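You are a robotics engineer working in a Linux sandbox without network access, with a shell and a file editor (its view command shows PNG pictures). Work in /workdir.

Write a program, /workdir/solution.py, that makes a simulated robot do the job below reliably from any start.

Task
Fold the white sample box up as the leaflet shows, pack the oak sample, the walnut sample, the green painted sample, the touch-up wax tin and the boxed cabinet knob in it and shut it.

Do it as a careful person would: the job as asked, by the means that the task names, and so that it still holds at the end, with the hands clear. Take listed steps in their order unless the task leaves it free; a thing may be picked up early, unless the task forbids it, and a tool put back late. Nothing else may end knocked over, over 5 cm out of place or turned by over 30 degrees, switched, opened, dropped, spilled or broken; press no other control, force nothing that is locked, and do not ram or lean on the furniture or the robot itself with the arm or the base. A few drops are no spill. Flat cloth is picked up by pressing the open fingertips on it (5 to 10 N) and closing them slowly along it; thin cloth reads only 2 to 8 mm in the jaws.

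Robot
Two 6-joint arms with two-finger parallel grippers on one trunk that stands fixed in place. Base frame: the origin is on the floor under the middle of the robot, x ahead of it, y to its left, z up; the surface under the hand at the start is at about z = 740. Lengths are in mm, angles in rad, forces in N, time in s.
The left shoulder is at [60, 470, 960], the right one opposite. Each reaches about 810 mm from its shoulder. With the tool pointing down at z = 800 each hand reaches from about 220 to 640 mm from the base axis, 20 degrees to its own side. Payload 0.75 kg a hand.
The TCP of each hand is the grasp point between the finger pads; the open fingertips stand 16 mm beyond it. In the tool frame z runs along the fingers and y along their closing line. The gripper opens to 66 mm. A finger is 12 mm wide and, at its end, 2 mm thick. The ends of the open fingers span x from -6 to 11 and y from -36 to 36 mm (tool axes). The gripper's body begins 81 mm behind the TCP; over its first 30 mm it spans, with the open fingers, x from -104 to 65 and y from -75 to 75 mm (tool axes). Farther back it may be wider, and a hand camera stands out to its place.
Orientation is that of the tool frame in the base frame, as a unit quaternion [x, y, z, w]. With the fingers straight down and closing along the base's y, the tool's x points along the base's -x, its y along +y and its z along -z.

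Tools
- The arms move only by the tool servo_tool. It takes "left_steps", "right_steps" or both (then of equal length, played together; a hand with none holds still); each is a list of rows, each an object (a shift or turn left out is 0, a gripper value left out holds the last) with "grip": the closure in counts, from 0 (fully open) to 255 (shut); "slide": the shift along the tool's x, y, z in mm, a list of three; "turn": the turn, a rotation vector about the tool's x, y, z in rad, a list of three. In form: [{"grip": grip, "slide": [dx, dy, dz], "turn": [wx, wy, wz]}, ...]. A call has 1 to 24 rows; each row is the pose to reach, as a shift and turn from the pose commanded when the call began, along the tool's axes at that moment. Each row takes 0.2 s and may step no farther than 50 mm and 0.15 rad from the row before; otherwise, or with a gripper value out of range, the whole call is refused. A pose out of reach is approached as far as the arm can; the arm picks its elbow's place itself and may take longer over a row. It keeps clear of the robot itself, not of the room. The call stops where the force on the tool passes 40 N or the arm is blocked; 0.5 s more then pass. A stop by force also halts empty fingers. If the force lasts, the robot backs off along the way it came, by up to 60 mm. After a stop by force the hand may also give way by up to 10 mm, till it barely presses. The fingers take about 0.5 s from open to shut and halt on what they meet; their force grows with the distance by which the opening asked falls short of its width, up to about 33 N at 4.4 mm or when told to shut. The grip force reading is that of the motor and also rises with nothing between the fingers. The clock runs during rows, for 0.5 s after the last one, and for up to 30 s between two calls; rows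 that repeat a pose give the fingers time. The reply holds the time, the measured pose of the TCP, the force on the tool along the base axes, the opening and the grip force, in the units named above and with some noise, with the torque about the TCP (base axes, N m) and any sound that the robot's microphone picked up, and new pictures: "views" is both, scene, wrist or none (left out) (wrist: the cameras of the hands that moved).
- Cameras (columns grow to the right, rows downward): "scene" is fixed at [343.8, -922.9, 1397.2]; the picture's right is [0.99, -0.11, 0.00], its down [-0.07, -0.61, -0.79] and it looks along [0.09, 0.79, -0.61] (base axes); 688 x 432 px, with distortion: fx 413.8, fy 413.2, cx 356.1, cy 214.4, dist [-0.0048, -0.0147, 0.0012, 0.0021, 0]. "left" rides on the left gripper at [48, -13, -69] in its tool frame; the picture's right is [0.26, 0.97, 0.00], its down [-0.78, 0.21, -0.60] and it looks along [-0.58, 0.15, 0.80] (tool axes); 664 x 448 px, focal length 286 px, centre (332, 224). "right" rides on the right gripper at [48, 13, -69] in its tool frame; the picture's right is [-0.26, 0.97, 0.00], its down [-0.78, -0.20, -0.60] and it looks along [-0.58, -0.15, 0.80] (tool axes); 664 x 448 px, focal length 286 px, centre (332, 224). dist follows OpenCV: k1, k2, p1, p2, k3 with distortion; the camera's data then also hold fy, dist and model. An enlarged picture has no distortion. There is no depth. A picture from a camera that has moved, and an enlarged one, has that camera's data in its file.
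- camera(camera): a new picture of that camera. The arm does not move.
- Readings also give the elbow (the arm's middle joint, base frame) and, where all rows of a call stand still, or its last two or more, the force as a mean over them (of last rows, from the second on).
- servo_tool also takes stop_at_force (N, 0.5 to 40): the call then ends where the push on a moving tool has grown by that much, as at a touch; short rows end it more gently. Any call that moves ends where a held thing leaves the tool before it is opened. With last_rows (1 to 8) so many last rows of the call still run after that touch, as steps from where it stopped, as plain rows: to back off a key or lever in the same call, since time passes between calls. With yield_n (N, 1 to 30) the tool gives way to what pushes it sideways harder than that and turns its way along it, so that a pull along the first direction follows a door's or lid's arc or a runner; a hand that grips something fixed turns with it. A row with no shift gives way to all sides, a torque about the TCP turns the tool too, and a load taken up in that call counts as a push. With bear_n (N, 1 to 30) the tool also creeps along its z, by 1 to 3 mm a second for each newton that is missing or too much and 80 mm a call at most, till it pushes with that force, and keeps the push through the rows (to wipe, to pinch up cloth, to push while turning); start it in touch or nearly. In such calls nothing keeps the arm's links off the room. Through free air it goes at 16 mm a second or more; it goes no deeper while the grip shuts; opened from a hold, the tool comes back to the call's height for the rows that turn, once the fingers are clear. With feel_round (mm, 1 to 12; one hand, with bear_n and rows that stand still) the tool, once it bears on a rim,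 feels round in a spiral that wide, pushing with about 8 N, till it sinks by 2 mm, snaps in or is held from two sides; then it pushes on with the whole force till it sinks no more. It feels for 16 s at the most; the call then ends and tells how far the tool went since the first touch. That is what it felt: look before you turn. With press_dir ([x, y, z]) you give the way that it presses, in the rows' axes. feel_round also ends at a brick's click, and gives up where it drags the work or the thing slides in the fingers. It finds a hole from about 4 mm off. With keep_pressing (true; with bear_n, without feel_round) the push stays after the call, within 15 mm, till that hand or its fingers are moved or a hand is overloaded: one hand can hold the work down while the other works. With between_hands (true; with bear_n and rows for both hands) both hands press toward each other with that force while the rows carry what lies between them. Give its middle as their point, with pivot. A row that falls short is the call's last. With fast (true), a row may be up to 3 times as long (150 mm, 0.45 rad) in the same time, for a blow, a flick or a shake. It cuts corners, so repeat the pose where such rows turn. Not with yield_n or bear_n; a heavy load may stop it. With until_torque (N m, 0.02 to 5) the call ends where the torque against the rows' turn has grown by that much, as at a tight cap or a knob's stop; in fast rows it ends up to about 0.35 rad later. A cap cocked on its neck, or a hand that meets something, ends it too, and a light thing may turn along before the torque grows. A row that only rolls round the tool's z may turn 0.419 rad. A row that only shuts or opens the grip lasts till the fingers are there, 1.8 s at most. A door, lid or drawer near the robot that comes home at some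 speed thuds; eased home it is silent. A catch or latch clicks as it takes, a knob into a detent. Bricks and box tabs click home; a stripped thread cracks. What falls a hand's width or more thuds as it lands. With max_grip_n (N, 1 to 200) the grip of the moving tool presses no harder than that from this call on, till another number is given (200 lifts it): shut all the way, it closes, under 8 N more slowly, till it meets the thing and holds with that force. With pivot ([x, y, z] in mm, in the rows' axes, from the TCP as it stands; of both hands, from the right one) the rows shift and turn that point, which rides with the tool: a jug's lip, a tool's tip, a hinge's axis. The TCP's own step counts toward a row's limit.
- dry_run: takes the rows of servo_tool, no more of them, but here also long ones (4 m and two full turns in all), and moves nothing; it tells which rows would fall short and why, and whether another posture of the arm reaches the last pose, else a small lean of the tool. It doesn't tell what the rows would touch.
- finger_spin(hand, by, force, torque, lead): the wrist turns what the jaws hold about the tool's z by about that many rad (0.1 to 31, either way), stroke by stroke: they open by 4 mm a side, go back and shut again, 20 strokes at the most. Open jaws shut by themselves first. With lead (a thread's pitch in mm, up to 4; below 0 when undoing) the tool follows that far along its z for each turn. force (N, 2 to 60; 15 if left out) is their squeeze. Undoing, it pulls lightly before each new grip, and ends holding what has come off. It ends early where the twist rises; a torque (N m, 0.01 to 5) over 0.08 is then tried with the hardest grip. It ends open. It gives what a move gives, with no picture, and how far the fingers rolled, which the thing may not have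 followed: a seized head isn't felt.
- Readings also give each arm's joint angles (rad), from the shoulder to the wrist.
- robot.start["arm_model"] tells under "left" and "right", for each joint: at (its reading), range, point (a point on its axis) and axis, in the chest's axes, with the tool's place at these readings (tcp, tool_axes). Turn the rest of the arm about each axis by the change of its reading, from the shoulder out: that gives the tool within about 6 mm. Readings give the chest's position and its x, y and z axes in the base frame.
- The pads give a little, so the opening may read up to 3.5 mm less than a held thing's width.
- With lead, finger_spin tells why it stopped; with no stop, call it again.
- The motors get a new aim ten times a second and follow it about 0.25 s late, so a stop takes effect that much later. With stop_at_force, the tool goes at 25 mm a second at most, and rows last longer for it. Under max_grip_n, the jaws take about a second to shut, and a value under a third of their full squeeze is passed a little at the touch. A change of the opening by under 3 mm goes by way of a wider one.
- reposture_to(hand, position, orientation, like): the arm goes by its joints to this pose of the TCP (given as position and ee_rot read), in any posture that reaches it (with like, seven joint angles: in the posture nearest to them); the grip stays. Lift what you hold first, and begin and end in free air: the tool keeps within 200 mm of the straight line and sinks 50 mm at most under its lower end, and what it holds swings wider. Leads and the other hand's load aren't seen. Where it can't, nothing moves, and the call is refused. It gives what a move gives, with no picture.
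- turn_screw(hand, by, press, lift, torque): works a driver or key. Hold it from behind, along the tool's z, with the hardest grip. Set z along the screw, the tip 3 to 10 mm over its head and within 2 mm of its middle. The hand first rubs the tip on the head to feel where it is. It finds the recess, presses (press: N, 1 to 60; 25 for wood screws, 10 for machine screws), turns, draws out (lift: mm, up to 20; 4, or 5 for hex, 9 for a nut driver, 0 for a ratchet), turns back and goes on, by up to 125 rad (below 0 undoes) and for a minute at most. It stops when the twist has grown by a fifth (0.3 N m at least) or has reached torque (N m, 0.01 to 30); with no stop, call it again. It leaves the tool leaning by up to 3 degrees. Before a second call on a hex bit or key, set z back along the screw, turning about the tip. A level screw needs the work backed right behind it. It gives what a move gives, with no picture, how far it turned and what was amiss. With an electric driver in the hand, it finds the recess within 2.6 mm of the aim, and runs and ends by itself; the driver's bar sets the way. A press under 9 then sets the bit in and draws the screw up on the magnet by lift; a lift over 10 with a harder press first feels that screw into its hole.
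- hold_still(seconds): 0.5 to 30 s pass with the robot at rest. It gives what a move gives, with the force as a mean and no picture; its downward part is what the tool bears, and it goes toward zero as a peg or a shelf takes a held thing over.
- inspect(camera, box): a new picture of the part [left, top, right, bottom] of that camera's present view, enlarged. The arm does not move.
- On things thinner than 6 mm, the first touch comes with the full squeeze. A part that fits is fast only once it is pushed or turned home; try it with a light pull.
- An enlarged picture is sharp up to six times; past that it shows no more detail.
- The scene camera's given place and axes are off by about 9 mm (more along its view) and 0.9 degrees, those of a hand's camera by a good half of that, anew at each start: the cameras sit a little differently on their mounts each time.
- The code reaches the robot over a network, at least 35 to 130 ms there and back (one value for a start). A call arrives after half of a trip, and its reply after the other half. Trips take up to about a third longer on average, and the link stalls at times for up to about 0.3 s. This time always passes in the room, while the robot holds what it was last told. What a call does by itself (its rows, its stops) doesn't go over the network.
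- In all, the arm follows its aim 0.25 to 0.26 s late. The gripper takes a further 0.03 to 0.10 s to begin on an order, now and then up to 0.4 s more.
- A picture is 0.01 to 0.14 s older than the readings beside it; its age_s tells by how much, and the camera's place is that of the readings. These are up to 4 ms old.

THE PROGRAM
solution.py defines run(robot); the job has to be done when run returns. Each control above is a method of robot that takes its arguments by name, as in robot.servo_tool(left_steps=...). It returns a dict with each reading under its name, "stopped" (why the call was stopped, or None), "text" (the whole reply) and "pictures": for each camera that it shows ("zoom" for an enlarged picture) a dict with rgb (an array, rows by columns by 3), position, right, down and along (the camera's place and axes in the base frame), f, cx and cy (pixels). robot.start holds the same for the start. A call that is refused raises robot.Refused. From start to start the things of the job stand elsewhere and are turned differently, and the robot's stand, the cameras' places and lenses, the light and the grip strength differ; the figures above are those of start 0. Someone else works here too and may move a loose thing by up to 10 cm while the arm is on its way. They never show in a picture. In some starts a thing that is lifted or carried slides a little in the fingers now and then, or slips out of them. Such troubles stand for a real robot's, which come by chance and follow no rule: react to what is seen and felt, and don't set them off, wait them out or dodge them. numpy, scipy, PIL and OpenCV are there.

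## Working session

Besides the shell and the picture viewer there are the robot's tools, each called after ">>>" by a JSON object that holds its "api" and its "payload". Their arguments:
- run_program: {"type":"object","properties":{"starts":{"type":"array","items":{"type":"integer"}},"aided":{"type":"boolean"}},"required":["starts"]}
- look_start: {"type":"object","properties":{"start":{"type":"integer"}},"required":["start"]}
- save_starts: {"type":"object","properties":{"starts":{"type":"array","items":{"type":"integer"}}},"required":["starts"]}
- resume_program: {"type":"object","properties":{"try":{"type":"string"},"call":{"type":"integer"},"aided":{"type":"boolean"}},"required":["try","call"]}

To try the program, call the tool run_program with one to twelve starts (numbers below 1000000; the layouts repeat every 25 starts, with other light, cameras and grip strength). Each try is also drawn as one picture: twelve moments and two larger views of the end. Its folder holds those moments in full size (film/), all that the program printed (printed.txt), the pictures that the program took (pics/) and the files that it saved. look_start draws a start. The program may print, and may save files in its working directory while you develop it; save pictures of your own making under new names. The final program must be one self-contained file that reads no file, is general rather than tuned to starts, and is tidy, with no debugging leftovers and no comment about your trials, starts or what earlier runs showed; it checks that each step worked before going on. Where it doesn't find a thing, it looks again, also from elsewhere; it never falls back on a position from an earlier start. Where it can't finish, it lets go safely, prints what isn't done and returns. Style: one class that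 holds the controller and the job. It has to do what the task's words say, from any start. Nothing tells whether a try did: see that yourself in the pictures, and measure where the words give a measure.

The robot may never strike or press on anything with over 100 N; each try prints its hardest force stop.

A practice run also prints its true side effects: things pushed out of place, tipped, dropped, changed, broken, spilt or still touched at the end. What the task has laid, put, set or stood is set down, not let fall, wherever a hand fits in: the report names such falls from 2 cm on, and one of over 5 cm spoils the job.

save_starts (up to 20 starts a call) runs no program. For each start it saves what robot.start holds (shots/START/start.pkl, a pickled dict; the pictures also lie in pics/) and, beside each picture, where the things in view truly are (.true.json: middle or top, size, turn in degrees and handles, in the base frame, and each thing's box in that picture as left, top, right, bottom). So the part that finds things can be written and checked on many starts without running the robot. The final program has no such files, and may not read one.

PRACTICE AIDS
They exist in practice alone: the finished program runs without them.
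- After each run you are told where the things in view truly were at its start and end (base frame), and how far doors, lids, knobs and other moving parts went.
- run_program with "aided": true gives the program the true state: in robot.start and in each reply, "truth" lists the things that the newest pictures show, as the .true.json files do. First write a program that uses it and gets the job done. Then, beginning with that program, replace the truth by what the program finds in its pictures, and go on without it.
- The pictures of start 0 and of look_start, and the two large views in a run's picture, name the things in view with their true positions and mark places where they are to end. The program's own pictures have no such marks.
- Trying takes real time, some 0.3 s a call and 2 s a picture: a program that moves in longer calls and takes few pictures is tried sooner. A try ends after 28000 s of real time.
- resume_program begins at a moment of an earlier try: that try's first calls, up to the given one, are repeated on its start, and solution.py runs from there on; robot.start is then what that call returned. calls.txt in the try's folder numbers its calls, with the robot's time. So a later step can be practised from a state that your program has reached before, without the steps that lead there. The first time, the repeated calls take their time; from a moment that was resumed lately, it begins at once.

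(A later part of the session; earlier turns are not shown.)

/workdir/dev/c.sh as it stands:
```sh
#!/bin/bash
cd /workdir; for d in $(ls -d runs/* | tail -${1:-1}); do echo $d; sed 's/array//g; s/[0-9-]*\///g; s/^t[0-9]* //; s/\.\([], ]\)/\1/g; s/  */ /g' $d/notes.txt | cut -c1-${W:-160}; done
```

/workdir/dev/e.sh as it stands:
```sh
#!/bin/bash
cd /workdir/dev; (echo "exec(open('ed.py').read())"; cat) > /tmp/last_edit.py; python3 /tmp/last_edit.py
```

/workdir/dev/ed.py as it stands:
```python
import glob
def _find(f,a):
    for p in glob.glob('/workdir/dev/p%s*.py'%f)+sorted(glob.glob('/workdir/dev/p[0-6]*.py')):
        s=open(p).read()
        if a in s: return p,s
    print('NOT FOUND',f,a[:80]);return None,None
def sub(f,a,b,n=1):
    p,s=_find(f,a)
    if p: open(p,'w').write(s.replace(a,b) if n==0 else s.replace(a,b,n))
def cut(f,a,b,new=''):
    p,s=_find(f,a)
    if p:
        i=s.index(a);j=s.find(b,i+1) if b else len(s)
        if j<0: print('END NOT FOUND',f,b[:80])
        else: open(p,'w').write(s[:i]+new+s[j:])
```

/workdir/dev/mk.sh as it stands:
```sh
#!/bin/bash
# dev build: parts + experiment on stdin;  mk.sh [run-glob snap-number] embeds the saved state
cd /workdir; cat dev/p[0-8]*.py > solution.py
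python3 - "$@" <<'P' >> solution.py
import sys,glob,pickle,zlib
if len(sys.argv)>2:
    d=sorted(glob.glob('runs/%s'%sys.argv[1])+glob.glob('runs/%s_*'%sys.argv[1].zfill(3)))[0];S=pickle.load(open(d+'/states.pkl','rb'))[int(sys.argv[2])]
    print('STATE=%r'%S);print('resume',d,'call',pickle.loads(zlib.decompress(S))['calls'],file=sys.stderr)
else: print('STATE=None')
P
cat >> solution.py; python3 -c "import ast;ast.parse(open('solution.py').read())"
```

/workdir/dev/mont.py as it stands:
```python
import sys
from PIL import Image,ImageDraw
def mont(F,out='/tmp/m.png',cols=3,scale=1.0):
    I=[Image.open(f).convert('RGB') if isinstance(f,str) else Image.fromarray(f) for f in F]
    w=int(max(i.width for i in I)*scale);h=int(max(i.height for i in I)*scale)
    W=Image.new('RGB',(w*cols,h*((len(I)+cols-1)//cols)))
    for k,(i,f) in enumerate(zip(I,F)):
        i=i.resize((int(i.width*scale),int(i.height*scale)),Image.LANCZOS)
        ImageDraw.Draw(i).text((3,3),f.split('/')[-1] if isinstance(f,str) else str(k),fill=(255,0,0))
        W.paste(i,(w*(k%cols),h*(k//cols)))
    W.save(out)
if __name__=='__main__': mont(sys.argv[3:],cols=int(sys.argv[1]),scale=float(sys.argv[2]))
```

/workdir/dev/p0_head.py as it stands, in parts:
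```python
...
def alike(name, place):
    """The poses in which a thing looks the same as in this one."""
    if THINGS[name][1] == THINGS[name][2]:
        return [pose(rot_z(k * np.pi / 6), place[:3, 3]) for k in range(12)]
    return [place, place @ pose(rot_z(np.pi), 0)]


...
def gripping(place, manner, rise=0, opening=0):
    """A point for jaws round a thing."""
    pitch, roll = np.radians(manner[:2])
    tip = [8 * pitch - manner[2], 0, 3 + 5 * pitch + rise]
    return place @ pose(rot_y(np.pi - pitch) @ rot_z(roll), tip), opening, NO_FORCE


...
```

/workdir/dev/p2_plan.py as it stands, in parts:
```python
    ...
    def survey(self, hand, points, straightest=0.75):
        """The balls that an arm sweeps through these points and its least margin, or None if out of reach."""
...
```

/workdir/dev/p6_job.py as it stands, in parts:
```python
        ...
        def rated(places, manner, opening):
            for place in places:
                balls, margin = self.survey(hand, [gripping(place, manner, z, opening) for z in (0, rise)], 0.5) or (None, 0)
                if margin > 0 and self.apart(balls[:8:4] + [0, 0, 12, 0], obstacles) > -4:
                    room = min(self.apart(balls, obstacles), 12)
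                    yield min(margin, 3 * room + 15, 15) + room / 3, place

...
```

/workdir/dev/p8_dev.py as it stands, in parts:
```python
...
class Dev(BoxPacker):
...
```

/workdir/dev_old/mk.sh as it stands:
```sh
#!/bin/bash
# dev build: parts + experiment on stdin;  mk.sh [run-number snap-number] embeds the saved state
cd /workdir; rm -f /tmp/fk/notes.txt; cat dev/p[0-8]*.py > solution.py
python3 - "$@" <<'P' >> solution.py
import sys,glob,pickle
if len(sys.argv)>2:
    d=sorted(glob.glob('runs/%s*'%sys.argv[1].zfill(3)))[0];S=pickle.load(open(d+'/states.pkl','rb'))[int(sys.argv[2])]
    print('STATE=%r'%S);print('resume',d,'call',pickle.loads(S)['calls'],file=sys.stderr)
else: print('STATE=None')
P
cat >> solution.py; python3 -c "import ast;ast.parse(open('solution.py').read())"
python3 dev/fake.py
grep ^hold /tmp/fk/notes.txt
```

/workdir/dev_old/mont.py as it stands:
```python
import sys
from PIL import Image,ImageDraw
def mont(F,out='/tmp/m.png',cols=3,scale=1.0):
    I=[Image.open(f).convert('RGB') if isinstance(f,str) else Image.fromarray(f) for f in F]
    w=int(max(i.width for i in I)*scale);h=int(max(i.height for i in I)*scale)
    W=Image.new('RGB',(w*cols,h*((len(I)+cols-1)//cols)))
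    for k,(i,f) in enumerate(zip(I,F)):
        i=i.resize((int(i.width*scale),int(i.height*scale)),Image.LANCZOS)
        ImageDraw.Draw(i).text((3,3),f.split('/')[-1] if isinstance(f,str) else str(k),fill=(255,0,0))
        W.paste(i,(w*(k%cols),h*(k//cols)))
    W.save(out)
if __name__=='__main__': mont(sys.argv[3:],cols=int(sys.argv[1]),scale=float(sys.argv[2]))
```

>>> {"api": "resume_program", "payload": {"try": "093_start61", "call": 484, "aided": true}}

```text
start 61: the program ran to its end; ended at 1053 s after 29 calls; force stops 0; side effects: sample box lid is still touched; picture: runs/100_start61/film.png
truly, at the start (base frame, mm): white sample box middle [436.0, -127.0, 741.0], turned -2.0 degrees; oak sample middle [339.0, -469.0, 749.0], turned 112.0 degrees; white sample box inside top [436.0, -125.0, 743.0], turned -2.0 degrees; walnut sample middle [495.0, -416.0, 749.0], turned 65.0 degrees; green painted sample middle [584.0, -389.0, 749.0], turned 113.0 degrees; touch-up wax tin middle [333.0, 300.0, 750.0], turned 39.0 degrees; boxed cabinet knob middle [550.0, 458.0, 752.0], turned -107.0 degrees; white sample box left lid wing middle [315.0, 114.0, 741.0], turned to 0.0 degrees (shut 90.0, open 0.0); white sample box left back ear middle [301.0, -5.0, 741.0], turned to 0.0 degrees (shut 90.0, open 0.0); white sample box lid middle [443.0, 107.0, 741.0], turned to 0.0 degrees (shut 90.0, open 0.0); white sample box back wall middle [440.0, -7.0, 741.0], turned to -0.0 degrees (shut 90.0, open 0.0); white sample box left front ear middle [294.0, -240.0, 741.0], turned to -0.0 degrees (shut 90.0, open 0.0); white sample box lid flap middle [447.0, 216.0, 741.0], turned to 0.0 degrees (shut 90.0, open 0.0); white sample box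 front wall middle [433.0, -246.0, 741.0], turned to -0.0 degrees (shut 90.0, open 0.0); white sample box wall top middle [432.0, -277.0, 741.0], turned to -0.0 degrees (shut 90.0, open 0.0); white sample box inner wall middle [431.0, -307.0, 741.0], turned to -0.0 degrees (shut 90.0, open 0.0)
truly, at the end (base frame, mm): white sample box middle [380.0, -18.0, 741.0], turned -4.0 degrees; green painted sample middle [320.0, -41.0, 752.0], turned 86.0 degrees; white sample box lid middle [381.0, -11.0, 796.0], turned to 92.5 degrees (shut 90.0, open 0.0); white sample box wall top middle [374.0, -106.0, 797.0], turned to 87.6 degrees (shut 90.0, open 0.0); white sample box back wall middle [387.0, 75.0, 769.0], turned to 87.7 degrees (shut 90.0, open 0.0); white sample box lid flap middle [374.0, -98.0, 772.0], turned to 87.3 degrees (shut 90.0, open 0.0); white sample box inner wall middle [374.0, -102.0, 770.0], turned to 91.6 degrees (shut 90.0, open 0.0); white sample box front wall middle [374.0, -109.0, 769.0], turned to 89.5 degrees (shut 90.0, open 0.0); white sample box left back ear middle [304.0, 76.0, 769.0], turned to 89.5 degrees (shut 90.0, open 0.0); white sample box left lid wing middle [276.0, -7.0, 774.0], turned to 95.1 degrees (shut 90.0, open 0.0); white sample box right lid wing middle [483.0, -21.0, 775.0], turned to 100.2 degrees (shut 90.0, open 0.0); white sample box left side middle [269.0, -10.0, 769.0], turned to 89.3 degrees (shut 90.0, open 0.0); white sample box right side middle [491.0, -26.0, 769.0], turned to 91.1 degrees (shut 90.0, open 0.0); leaflet middle [763.0, -105.0, 873.0], turned -92.0 degrees
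truly, parts that move: white sample box left lid wing turns from 90 (shut) to 0 (open) degrees: 0 at the start, 0 to 95.8 on the way, 95.1 at the end; white sample box left back ear turns from 90 (shut) to 0 (open) degrees: 0 at the start, 0 to 90.1 on the way, 89.5 at the end; white sample box lid turns from 90 (shut) to 0 (open) degrees: 0 at the start, 0 to 92.5 on the way, 92.5 at the end; white sample box back wall turns from 90 (shut) to 0 (open) degrees: -0 at the start, -0 to 89.5 on the way, 87.7 at the end; white sample box left front ear turns from 90 (shut) to 0 (open) degrees: -0 at the start, -0 to -0 on the way, -0 at the end; white sample box lid flap turns from 90 (shut) to 0 (open) degrees: 0 at the start, 0 to 111.9 on the way, 87.3 at the end; white sample box front wall turns from 90 (shut) to 0 (open) degrees: -0 at the start, -0 to 89.7 on the way, 89.5 at the end; white sample box wall top turns from 90 (shut) to 0 (open) degrees: -0 at the start, -0 to 88.4 on the way, 87.6 at the end
```

```bash
cd /workdir/dev; ./c.sh
```

```text
runs/100_start61
 v88 confi box 389 -30 -0.4 err 3.9 -1.6 -0.1 WT88 IW91 BW? LID54 FLAP25 ag 16
 #33 r box 389 -30 -0.4 err 3.9 0.7 -0.1 WT88 IW92 BW90 LID64 FLAP25
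 #34 tuck_flap box 389 -30 -0.4 err 4.9 -4.9 1.8 LBE89 WT88 IW92 BW85 LID69 FLAP112
 #35 pretuck box 389 -30 -0.4 err 5.2 -5.6 2.2 LBE89 WT88 IW92 BW85 LID69 FLAP64
#6 7.5 -10.6 3.2 LBE89 RBE89 WT88 IW92 BW86 LID72 FLAP99 ('r', ([ -4, -63, 94])) ('l', ([-1, 37, 90]))
#9 8.9 -12.3 3.7 WT88 IW92 BW87 LID81 FLAP93 ('r', ([ -9, -69, 69])) ('l', ([-2, 34, 79]))
#11 8.9 -12.6 3.7 WT88 IW92 BW88 LID92 FLAP88 ('r', ([ -0, -105, 73])) ('l', ([-3, 34, 64]))
```

```bash
cd /workdir/dev; sed -n 1,75p p2_plan.py; grep -A22 "packing the boxed" ../runs/093_start57/notes.txt | head -30 | cut -c1-150; grep -h "curl_front" ../runs/093_*/notes.txt | sed 's/.*err//'
```

```text
    # ------------------------------------------------------------------ keeping clear

    def balls(self, hand, q, opening, as_read=False):
        """The hand and the forearm as rows of x, y, z, radius; the first eight are the fingers."""
        errors = np.zeros(18) if as_read else self.errors[hand]
        tcp, points, _ = chain(hand, q + errors[:6])
        centres = np.vstack([apply(tcp, HAND_BALLS[:, :3] + np.outer(HAND_BALLS[:, 4], [0, opening / 2, 0])),
                             np.linspace(points[3], points[2], 7)[1:]])
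        return np.c_[apply(self.base_error(hand, errors), centres), np.r_[HAND_BALLS[:, 3], [34] * 6]]

    @staticmethod
    def apart(a, b):
        """The room between a set of balls and another set of balls or points."""
        return np.min(cdist(a[:, :3], b[:, :3]) - a[:, 3:] - (b[:, 3] if b.shape[1] > 3 else 0))

    def leaflet_room(self, points):
        """How far points are from the leaflet."""
        if self.leaflet is None:
            return np.full(len(points), np.inf)
        (x, y, z), (cos, sin) = apply(np.linalg.inv(self.leaflet), points).T, cos_sin(LEAFLET_LEAN)
        return np.max([z * sin - x * cos, np.abs(y) - LEAFLET_WIDTH / 2, z - LEAFLET_HEIGHT], axis=0)

    def on_table(self, point):
        """How far a point is inside the table's edge."""
        return np.inf if self.table is None else cv2.pointPolygonTest(self.table, point[:2].tolist(), True)

    @staticmethod
    def pedestal_room(balls):
        beyond = balls[:, [0, 2]] - [PEDESTAL_EDGE, PEDESTAL_TOP]
        return np.min(np.linalg.norm(np.maximum(beyond, 0), axis=1) + np.minimum(beyond.max(axis=1), 0) - balls[:, 3])

    def room(self, balls):
        """The room between an arm and the pedestal, the leaflet, the table or the shoulders."""
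        return min(self.pedestal_room(balls), np.min(self.leaflet_room(balls[:, :3]) - balls[:, 3]) - 8,
                   np.min(balls[8:, 2] - balls[8:, 3]) - TABLE, self.apart(balls[:len(HAND_BALLS)], SHOULDER_BALLS))

    def obstacles(self, but=None):
        """Points on the standing card and on the things."""
        return np.vstack([apply(self.box, card_points(self.angles))]
                         + [apply(place, thing_points(name)) for name, place in self.things.items() if name != but])

    def survey(self, hand, points, straightest=0.75):
        """The balls that an arm sweeps through these points and its least margin, or None if out of reach."""
        swept, margin, q = [], np.inf, None
        for tip, opening, _ in points:
            last, q = q, self.solve(hand, tip, q)
            if q is None or last is not None and np.abs(q - last).max() > 2:
                return None
            swept.append(self.balls(hand, q, opening))
            margin = min(margin, self.room(swept[-1]), 100 * (q[2] - straightest), 100 * (q[4] - 0.25),
                         100 * np.min(np.r_[q - JOINT_LOW, JOINT_HIGH - q]),
                         self.pedestal_room(self.balls(hand, q, opening, as_read=True)) - 2,
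                         *(self.on_table(ball) - 3 for ball in swept[-1][:8:4] if ball[2] < TABLE + 12))
        return np.vstack(swept), margin

    def margin(self, hand, points, straightest=0.75):
        found = self.survey(hand, points, straightest)
        return found[1] if found else -100

    def holding_pose(self, hand, places, swept, shapes):
        """The place and the lean with which a hand holds the card down farthest from all else."""
        card = apply(self.box, np.vstack([card_points({**self.angles, **shape}) for shape in shapes]))
        options = []
        for place, lean, veer, roll in product(places, (20, 30, 38, 46), (-30, 0, 30), (-90, -45, 0, 45, 90)):
            away = np.array([*place, 0]) - apply(np.linalg.inv(self.box), SHOULDER[hand])
            away = rot_z(np.radians(veer)) @ unit(away * [1, 1, 0])
            fingers, across = away * np.tan(np.radians(lean)) - UP, rot_z(np.radians(90 + roll)) @ away
            found = self.survey(hand, [self.at((*place, z), fingers, across) for z in (5, 60)])
            if found:
                margin = min(2 * found[1], self.apart(found[0], swept), 3 * self.apart(found[0], card), 45)
                options.append((margin - 0.2 * lean - 0.03 * (abs(veer) + abs(roll)), place, fingers, across))
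        if not options:
            raise Unfinished(f"the {hand} hand cannot hold the box down")
        return max(options, key=lambda option: option[0])

t742 >> packing the boxed cabinet knob #24
t746   v67 find_ boxe 716 481 err [-0.   0.5 -0.7]
t749   carry boxe (38, 0, 15.399999999999999) [716.  480.5] [576. 484.]
t753   v68 carry boxe 716 481 err [-0.4  1.4 -1.7]
t758 !! packing the boxed cabinet knob the left hand cannot reach [710. 490. 746.]
t758   #25 trouble box 385 -38 0.2 err -0.7 -2.3 -0.0
t767   v69 watch box 385 -38 0.2 err -0.2 -2.3 -0.1 ag 119/129
t767 >> packing the boxed cabinet knob #25
t772   v70 find_ boxe 716 481 err [-0.1  1.1 -0.8]
t774   carry boxe (50, 0, 15.399999999999999) [715.9 481.1] [415.3  16.5]
t778   v71 carry boxe 716 482 err [-0.4  1.8 -1.2]
t783 !! packing the boxed cabinet knob the left hand cannot reach [711. 489. 747.]
t783   #26 trouble box 385 -38 0.2 err -0.3 -2.3 -0.0
t792   v72 watch box 385 -38 0.2 err -0.4 -2.4 -0.1 ag 120/129
t792 >> packing the boxed cabinet knob #26
t797   v73 find_ boxe 717 481 err [ 0.7  0.9 -2.2]
t800   rake boxe
t811   v74 find_ boxe 589 517 err [0.5 0.7 0.1]
t811 >> packing the boxed cabinet knob #26
t813   v75 find_ boxe 590 517 err [ 0.7  0.9 -0.7]
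t813   carry boxe (0, 0, 0) [589.7 516.9] [411.   12.4]
t817   v76 carry boxe 590 516 err [ 0.9  0.1 -0.1]
t823   v78 held boxe iou 0.99 28677 jaws 43.2 tilt 1 dz 11 h 87
t838   v79 find_ boxe 415 8 err [ 2.8 -2.2  0. ]
t840   v80 watch box 385 -38 0.2 err -0.5 -2.7 -0.0 ag 118/128
t840   v81 pack boxe 417 5 err [ 4.5 -4.7  0. ]
t844   v82 find_ touc 340 8 err [ 2.3 -1.   0. ]
t844 > shutting the lid #27
t850   v83 confi box 386 -39 1.0 err 0.1 -3.7 0.8 ag 16/19
t877   #28 lift_lid box 386 -39 1.0 err 0.4 -1.2 0.6 LID0/12 FLAP59/50
 5.9 3.4 0.0 FW50/88 WT45/93 IW30/36
 0.1 2.0 -0.1 LFE94/89 FW50/88 WT45/88 IW30/44
 -0.8 0.5 0.4 FW50/89 WT45/97 IW30/34
 -0.9 0.3 -0.3 FW50/88 WT45/97 IW30/34
 -0.7 -4.7 -0.9 LS85/90 RFE85/90 FW50/88 WT45/97
 -1.3 -0.5 -0.6 FW50/89 WT45/97 IW30/34
 0.2 -0.9 -0.3 FW50/90 WT45/97
 1.9 1.8 0.0 RFE85/90 FW50/88 WT45/97
 1.5 1.1 -0.0 FW50/88 WT45/92 IW30/35
 3.3 -0.5 -0.2 FW50/87 WT45/84 IW30/48
```

```bash
cd /workdir; for s in 61 35 47; do echo == $s; sed -n '/near side/,/curl_front/p' runs/093_start$s/notes.txt | grep -E "watch box|fold_|curl" | sed 's/box.*err//; s/ag .*//' | cut -c1-110; done; python3 dev/mont.py 3 0.8 runs/093_start{61,35,47}/s*curl*
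```

```text
== 61
t120   v10 watch  4.4 -0.7 0.2 
t157   #3 fold_flap  0.6 -0.9 -1.0 LS8/158 LFE0/-70 LBE0/-70
t164   v13 watch  4.6 -0.5 0.1 LS91/91 LFE-34/-37 LBE-37/-37 
t184   v15 watch  4.1 -0.9 0.1 
t280   #5 fold_flap  11.4 2.0 3.3 RS8/148 RFE0/-33 RBE0/-33
t287   v21 watch  3.8 -1.1 -0.0 RS85/? RFE-15/? RBE-14/? 
t305   #7 fold_flap  4.2 -0.5 0.1 RS85/161 RFE-15/-77 RBE-14/-77
t312   v23 watch  4.0 -0.6 -0.1 RS94/? RFE-44/? RBE-42/? 
t328   #9 fold_ear  4.6 -0.5 0.3 LS90/79 LBE-36/167
t335   v25 watch  4.1 -0.8 0.0 LS78/78 LBE94/96 
t354   v27 watch  4.0 -0.9 0.1 
t370   #11 fold_ear  5.1 -0.7 -0.8 RS93/83 RBE-41/167
t378   v29 watch  4.3 -0.8 -0.0 RS82/? RBE94/? 
t395   #13 fold_ear  3.6 -0.1 0.1 RFE-43/164
t407   v31 watch  4.0 -1.1 -0.0 RS91/? RFE88/? 
t423   #15 fold_ear  4.0 -0.8 -0.1 LFE-36/164
t434   v33 watch  4.0 -1.2 0.1 LS87/88 LFE91/90 
t478   #17 curl_front  3.3 -0.5 -0.2 FW50/87 WT45/84 IW30/48
== 35
t93   v5 watch  0.6 1.7 -0.1 
t128   #3 fold_flap  -3.1 1.7 -1.5 LS8/158 LFE0/-70 LBE0/-70
t134   v8 watch  0.4 1.8 -0.2 LS91/91 LFE-23/-37 LBE-37/-37 
t203   v20 watch  0.7 1.6 0.0 LFE-24/-37 
t220   v22 watch  1.1 1.8 -0.2 LFE-27/-37 
t278   #5 fold_flap  7.0 5.2 2.8 RS8/148 RFE0/-32 RBE0/-32
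t285   v26 watch  0.7 1.8 0.0 RS85/? LFE-28/-37 RFE-14/? RBE-13/? 
t302   #7 fold_flap  1.0 1.7 0.1 RS85/161 RFE-14/-78 RBE-13/-78
t309   v28 watch  0.5 1.6 -0.1 RS94/? LFE-29/-37 RFE-42/? RBE-42/? 
t326   #9 fold_ear  1.2 1.9 0.1 LS90/82 LFE-29/-37 LBE-37/171
t333   v30 watch  0.6 1.8 -0.1 LS82/82 LFE-31/-36 LBE97/98 
t352   v32 watch  0.2 2.0 0.1 
t369   #11 fold_ear  2.6 2.1 -0.8 RS93/83 RBE-41/167
t377   v34 watch  0.4 1.6 -0.0 RS83/? RBE95/? 
t394   #13 fold_ear  -0.3 2.7 0.1 RFE-42/162
t405   v36 watch  0.5 1.7 0.1 RS91/? RFE89/? 
t422   #15 fold_ear  0.0 2.0 -0.1 LFE-38/167
t433   v38 watch  0.8 1.6 -0.1 LS87/88 LFE94/94 
t478   #17 curl_front  0.1 2.0 -0.1 LFE94/89 FW50/88 WT45/88 IW30/44
== 47
t144   v15 watch  -1.1 -0.1 0.5 
t180   #3 fold_flap  -7.1 -1.3 -1.9 LS8/158 LFE0/-68 LBE0/-68
t187   v18 watch  -0.6 0.3 0.2 LS90/91 LFE-36/-35 LBE-35/-35 
t204   v20 watch  -0.7 -0.1 0.2 
t222   v22 watch  -0.4 -0.3 0.3 
t260   #5 fold_flap  9.1 4.4 4.4 RS8/147 RFE0/-30 RBE0/-30
t267   v25 watch  -0.1 -0.3 0.4 RS85/? RFE-12/? RBE-12/? 
t284   #7 fold_flap  0.3 0.3 0.5 RS85/161 RFE-12/-77 RBE-12/-78
t291   v27 watch  -0.4 -0.1 0.5 RS94/? RFE-44/? RBE-42/? 
t307   #9 fold_ear  -0.4 0.7 0.5 LS89/82 LBE-34/169
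t315   v29 watch  -0.6 0.6 0.5 LS81/82 LBE95/97 
t334   v31 watch  -0.5 -0.4 0.3 
t349   #11 fold_ear  0.4 0.0 0.2 RS94/83 RBE-42/170
t357   v33 watch  -0.5 0.0 0.4 RS83/? RBE96/? 
t373   #13 fold_ear  -0.8 0.3 0.4 RFE-45/164
t384   v35 watch  -0.8 -0.0 0.5 RS90/? RFE87/? 
t400   #15 fold_ear  -1.0 0.5 0.3 LFE-36/164
t412   v37 watch  -1.1 -0.4 0.2 LS87/88 LFE91/90 
t451   #17 curl_front  -0.8 0.5 0.4 FW50/89 WT45/97 IW30/34
```

View /tmp/m.png

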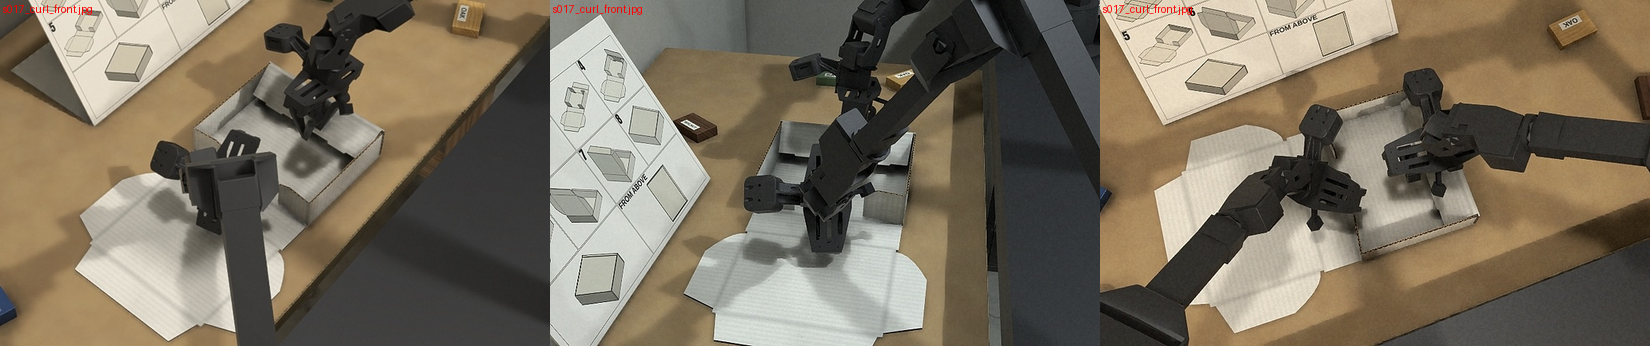

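```bash
cd /workdir/dev; ./e.sh <<'E'
sub('6','''        def rated(places, manner, opening):
            for place in places:
                balls, margin = self.survey(hand, [gripping(place, manner, z, opening) for z in (0, rise)], 0.5) or (None, 0)
''','''        def rated(places, manner, opening, straightest):
            for place in places:
                points = [gripping(place, manner, z, opening) for z in (0, rise)]
                balls, margin = self.survey(hand, points, straightest) or (None, 0)
''')
sub('6','''            ends = product(rated(alike(name, self.things[name]), manner, width + 14), rated(goals, manner, width + 6))
''','''            ends = product(rated(alike(name, self.things[name]), manner, width + 14, 0.6),
                           rated(goals, manner, width + 6, 0.5))
''')
E
./mk.sh <<'E'
def run(robot): s=Dev(robot);s.limit=7;s.run()
E
```

```text
(no output)
```

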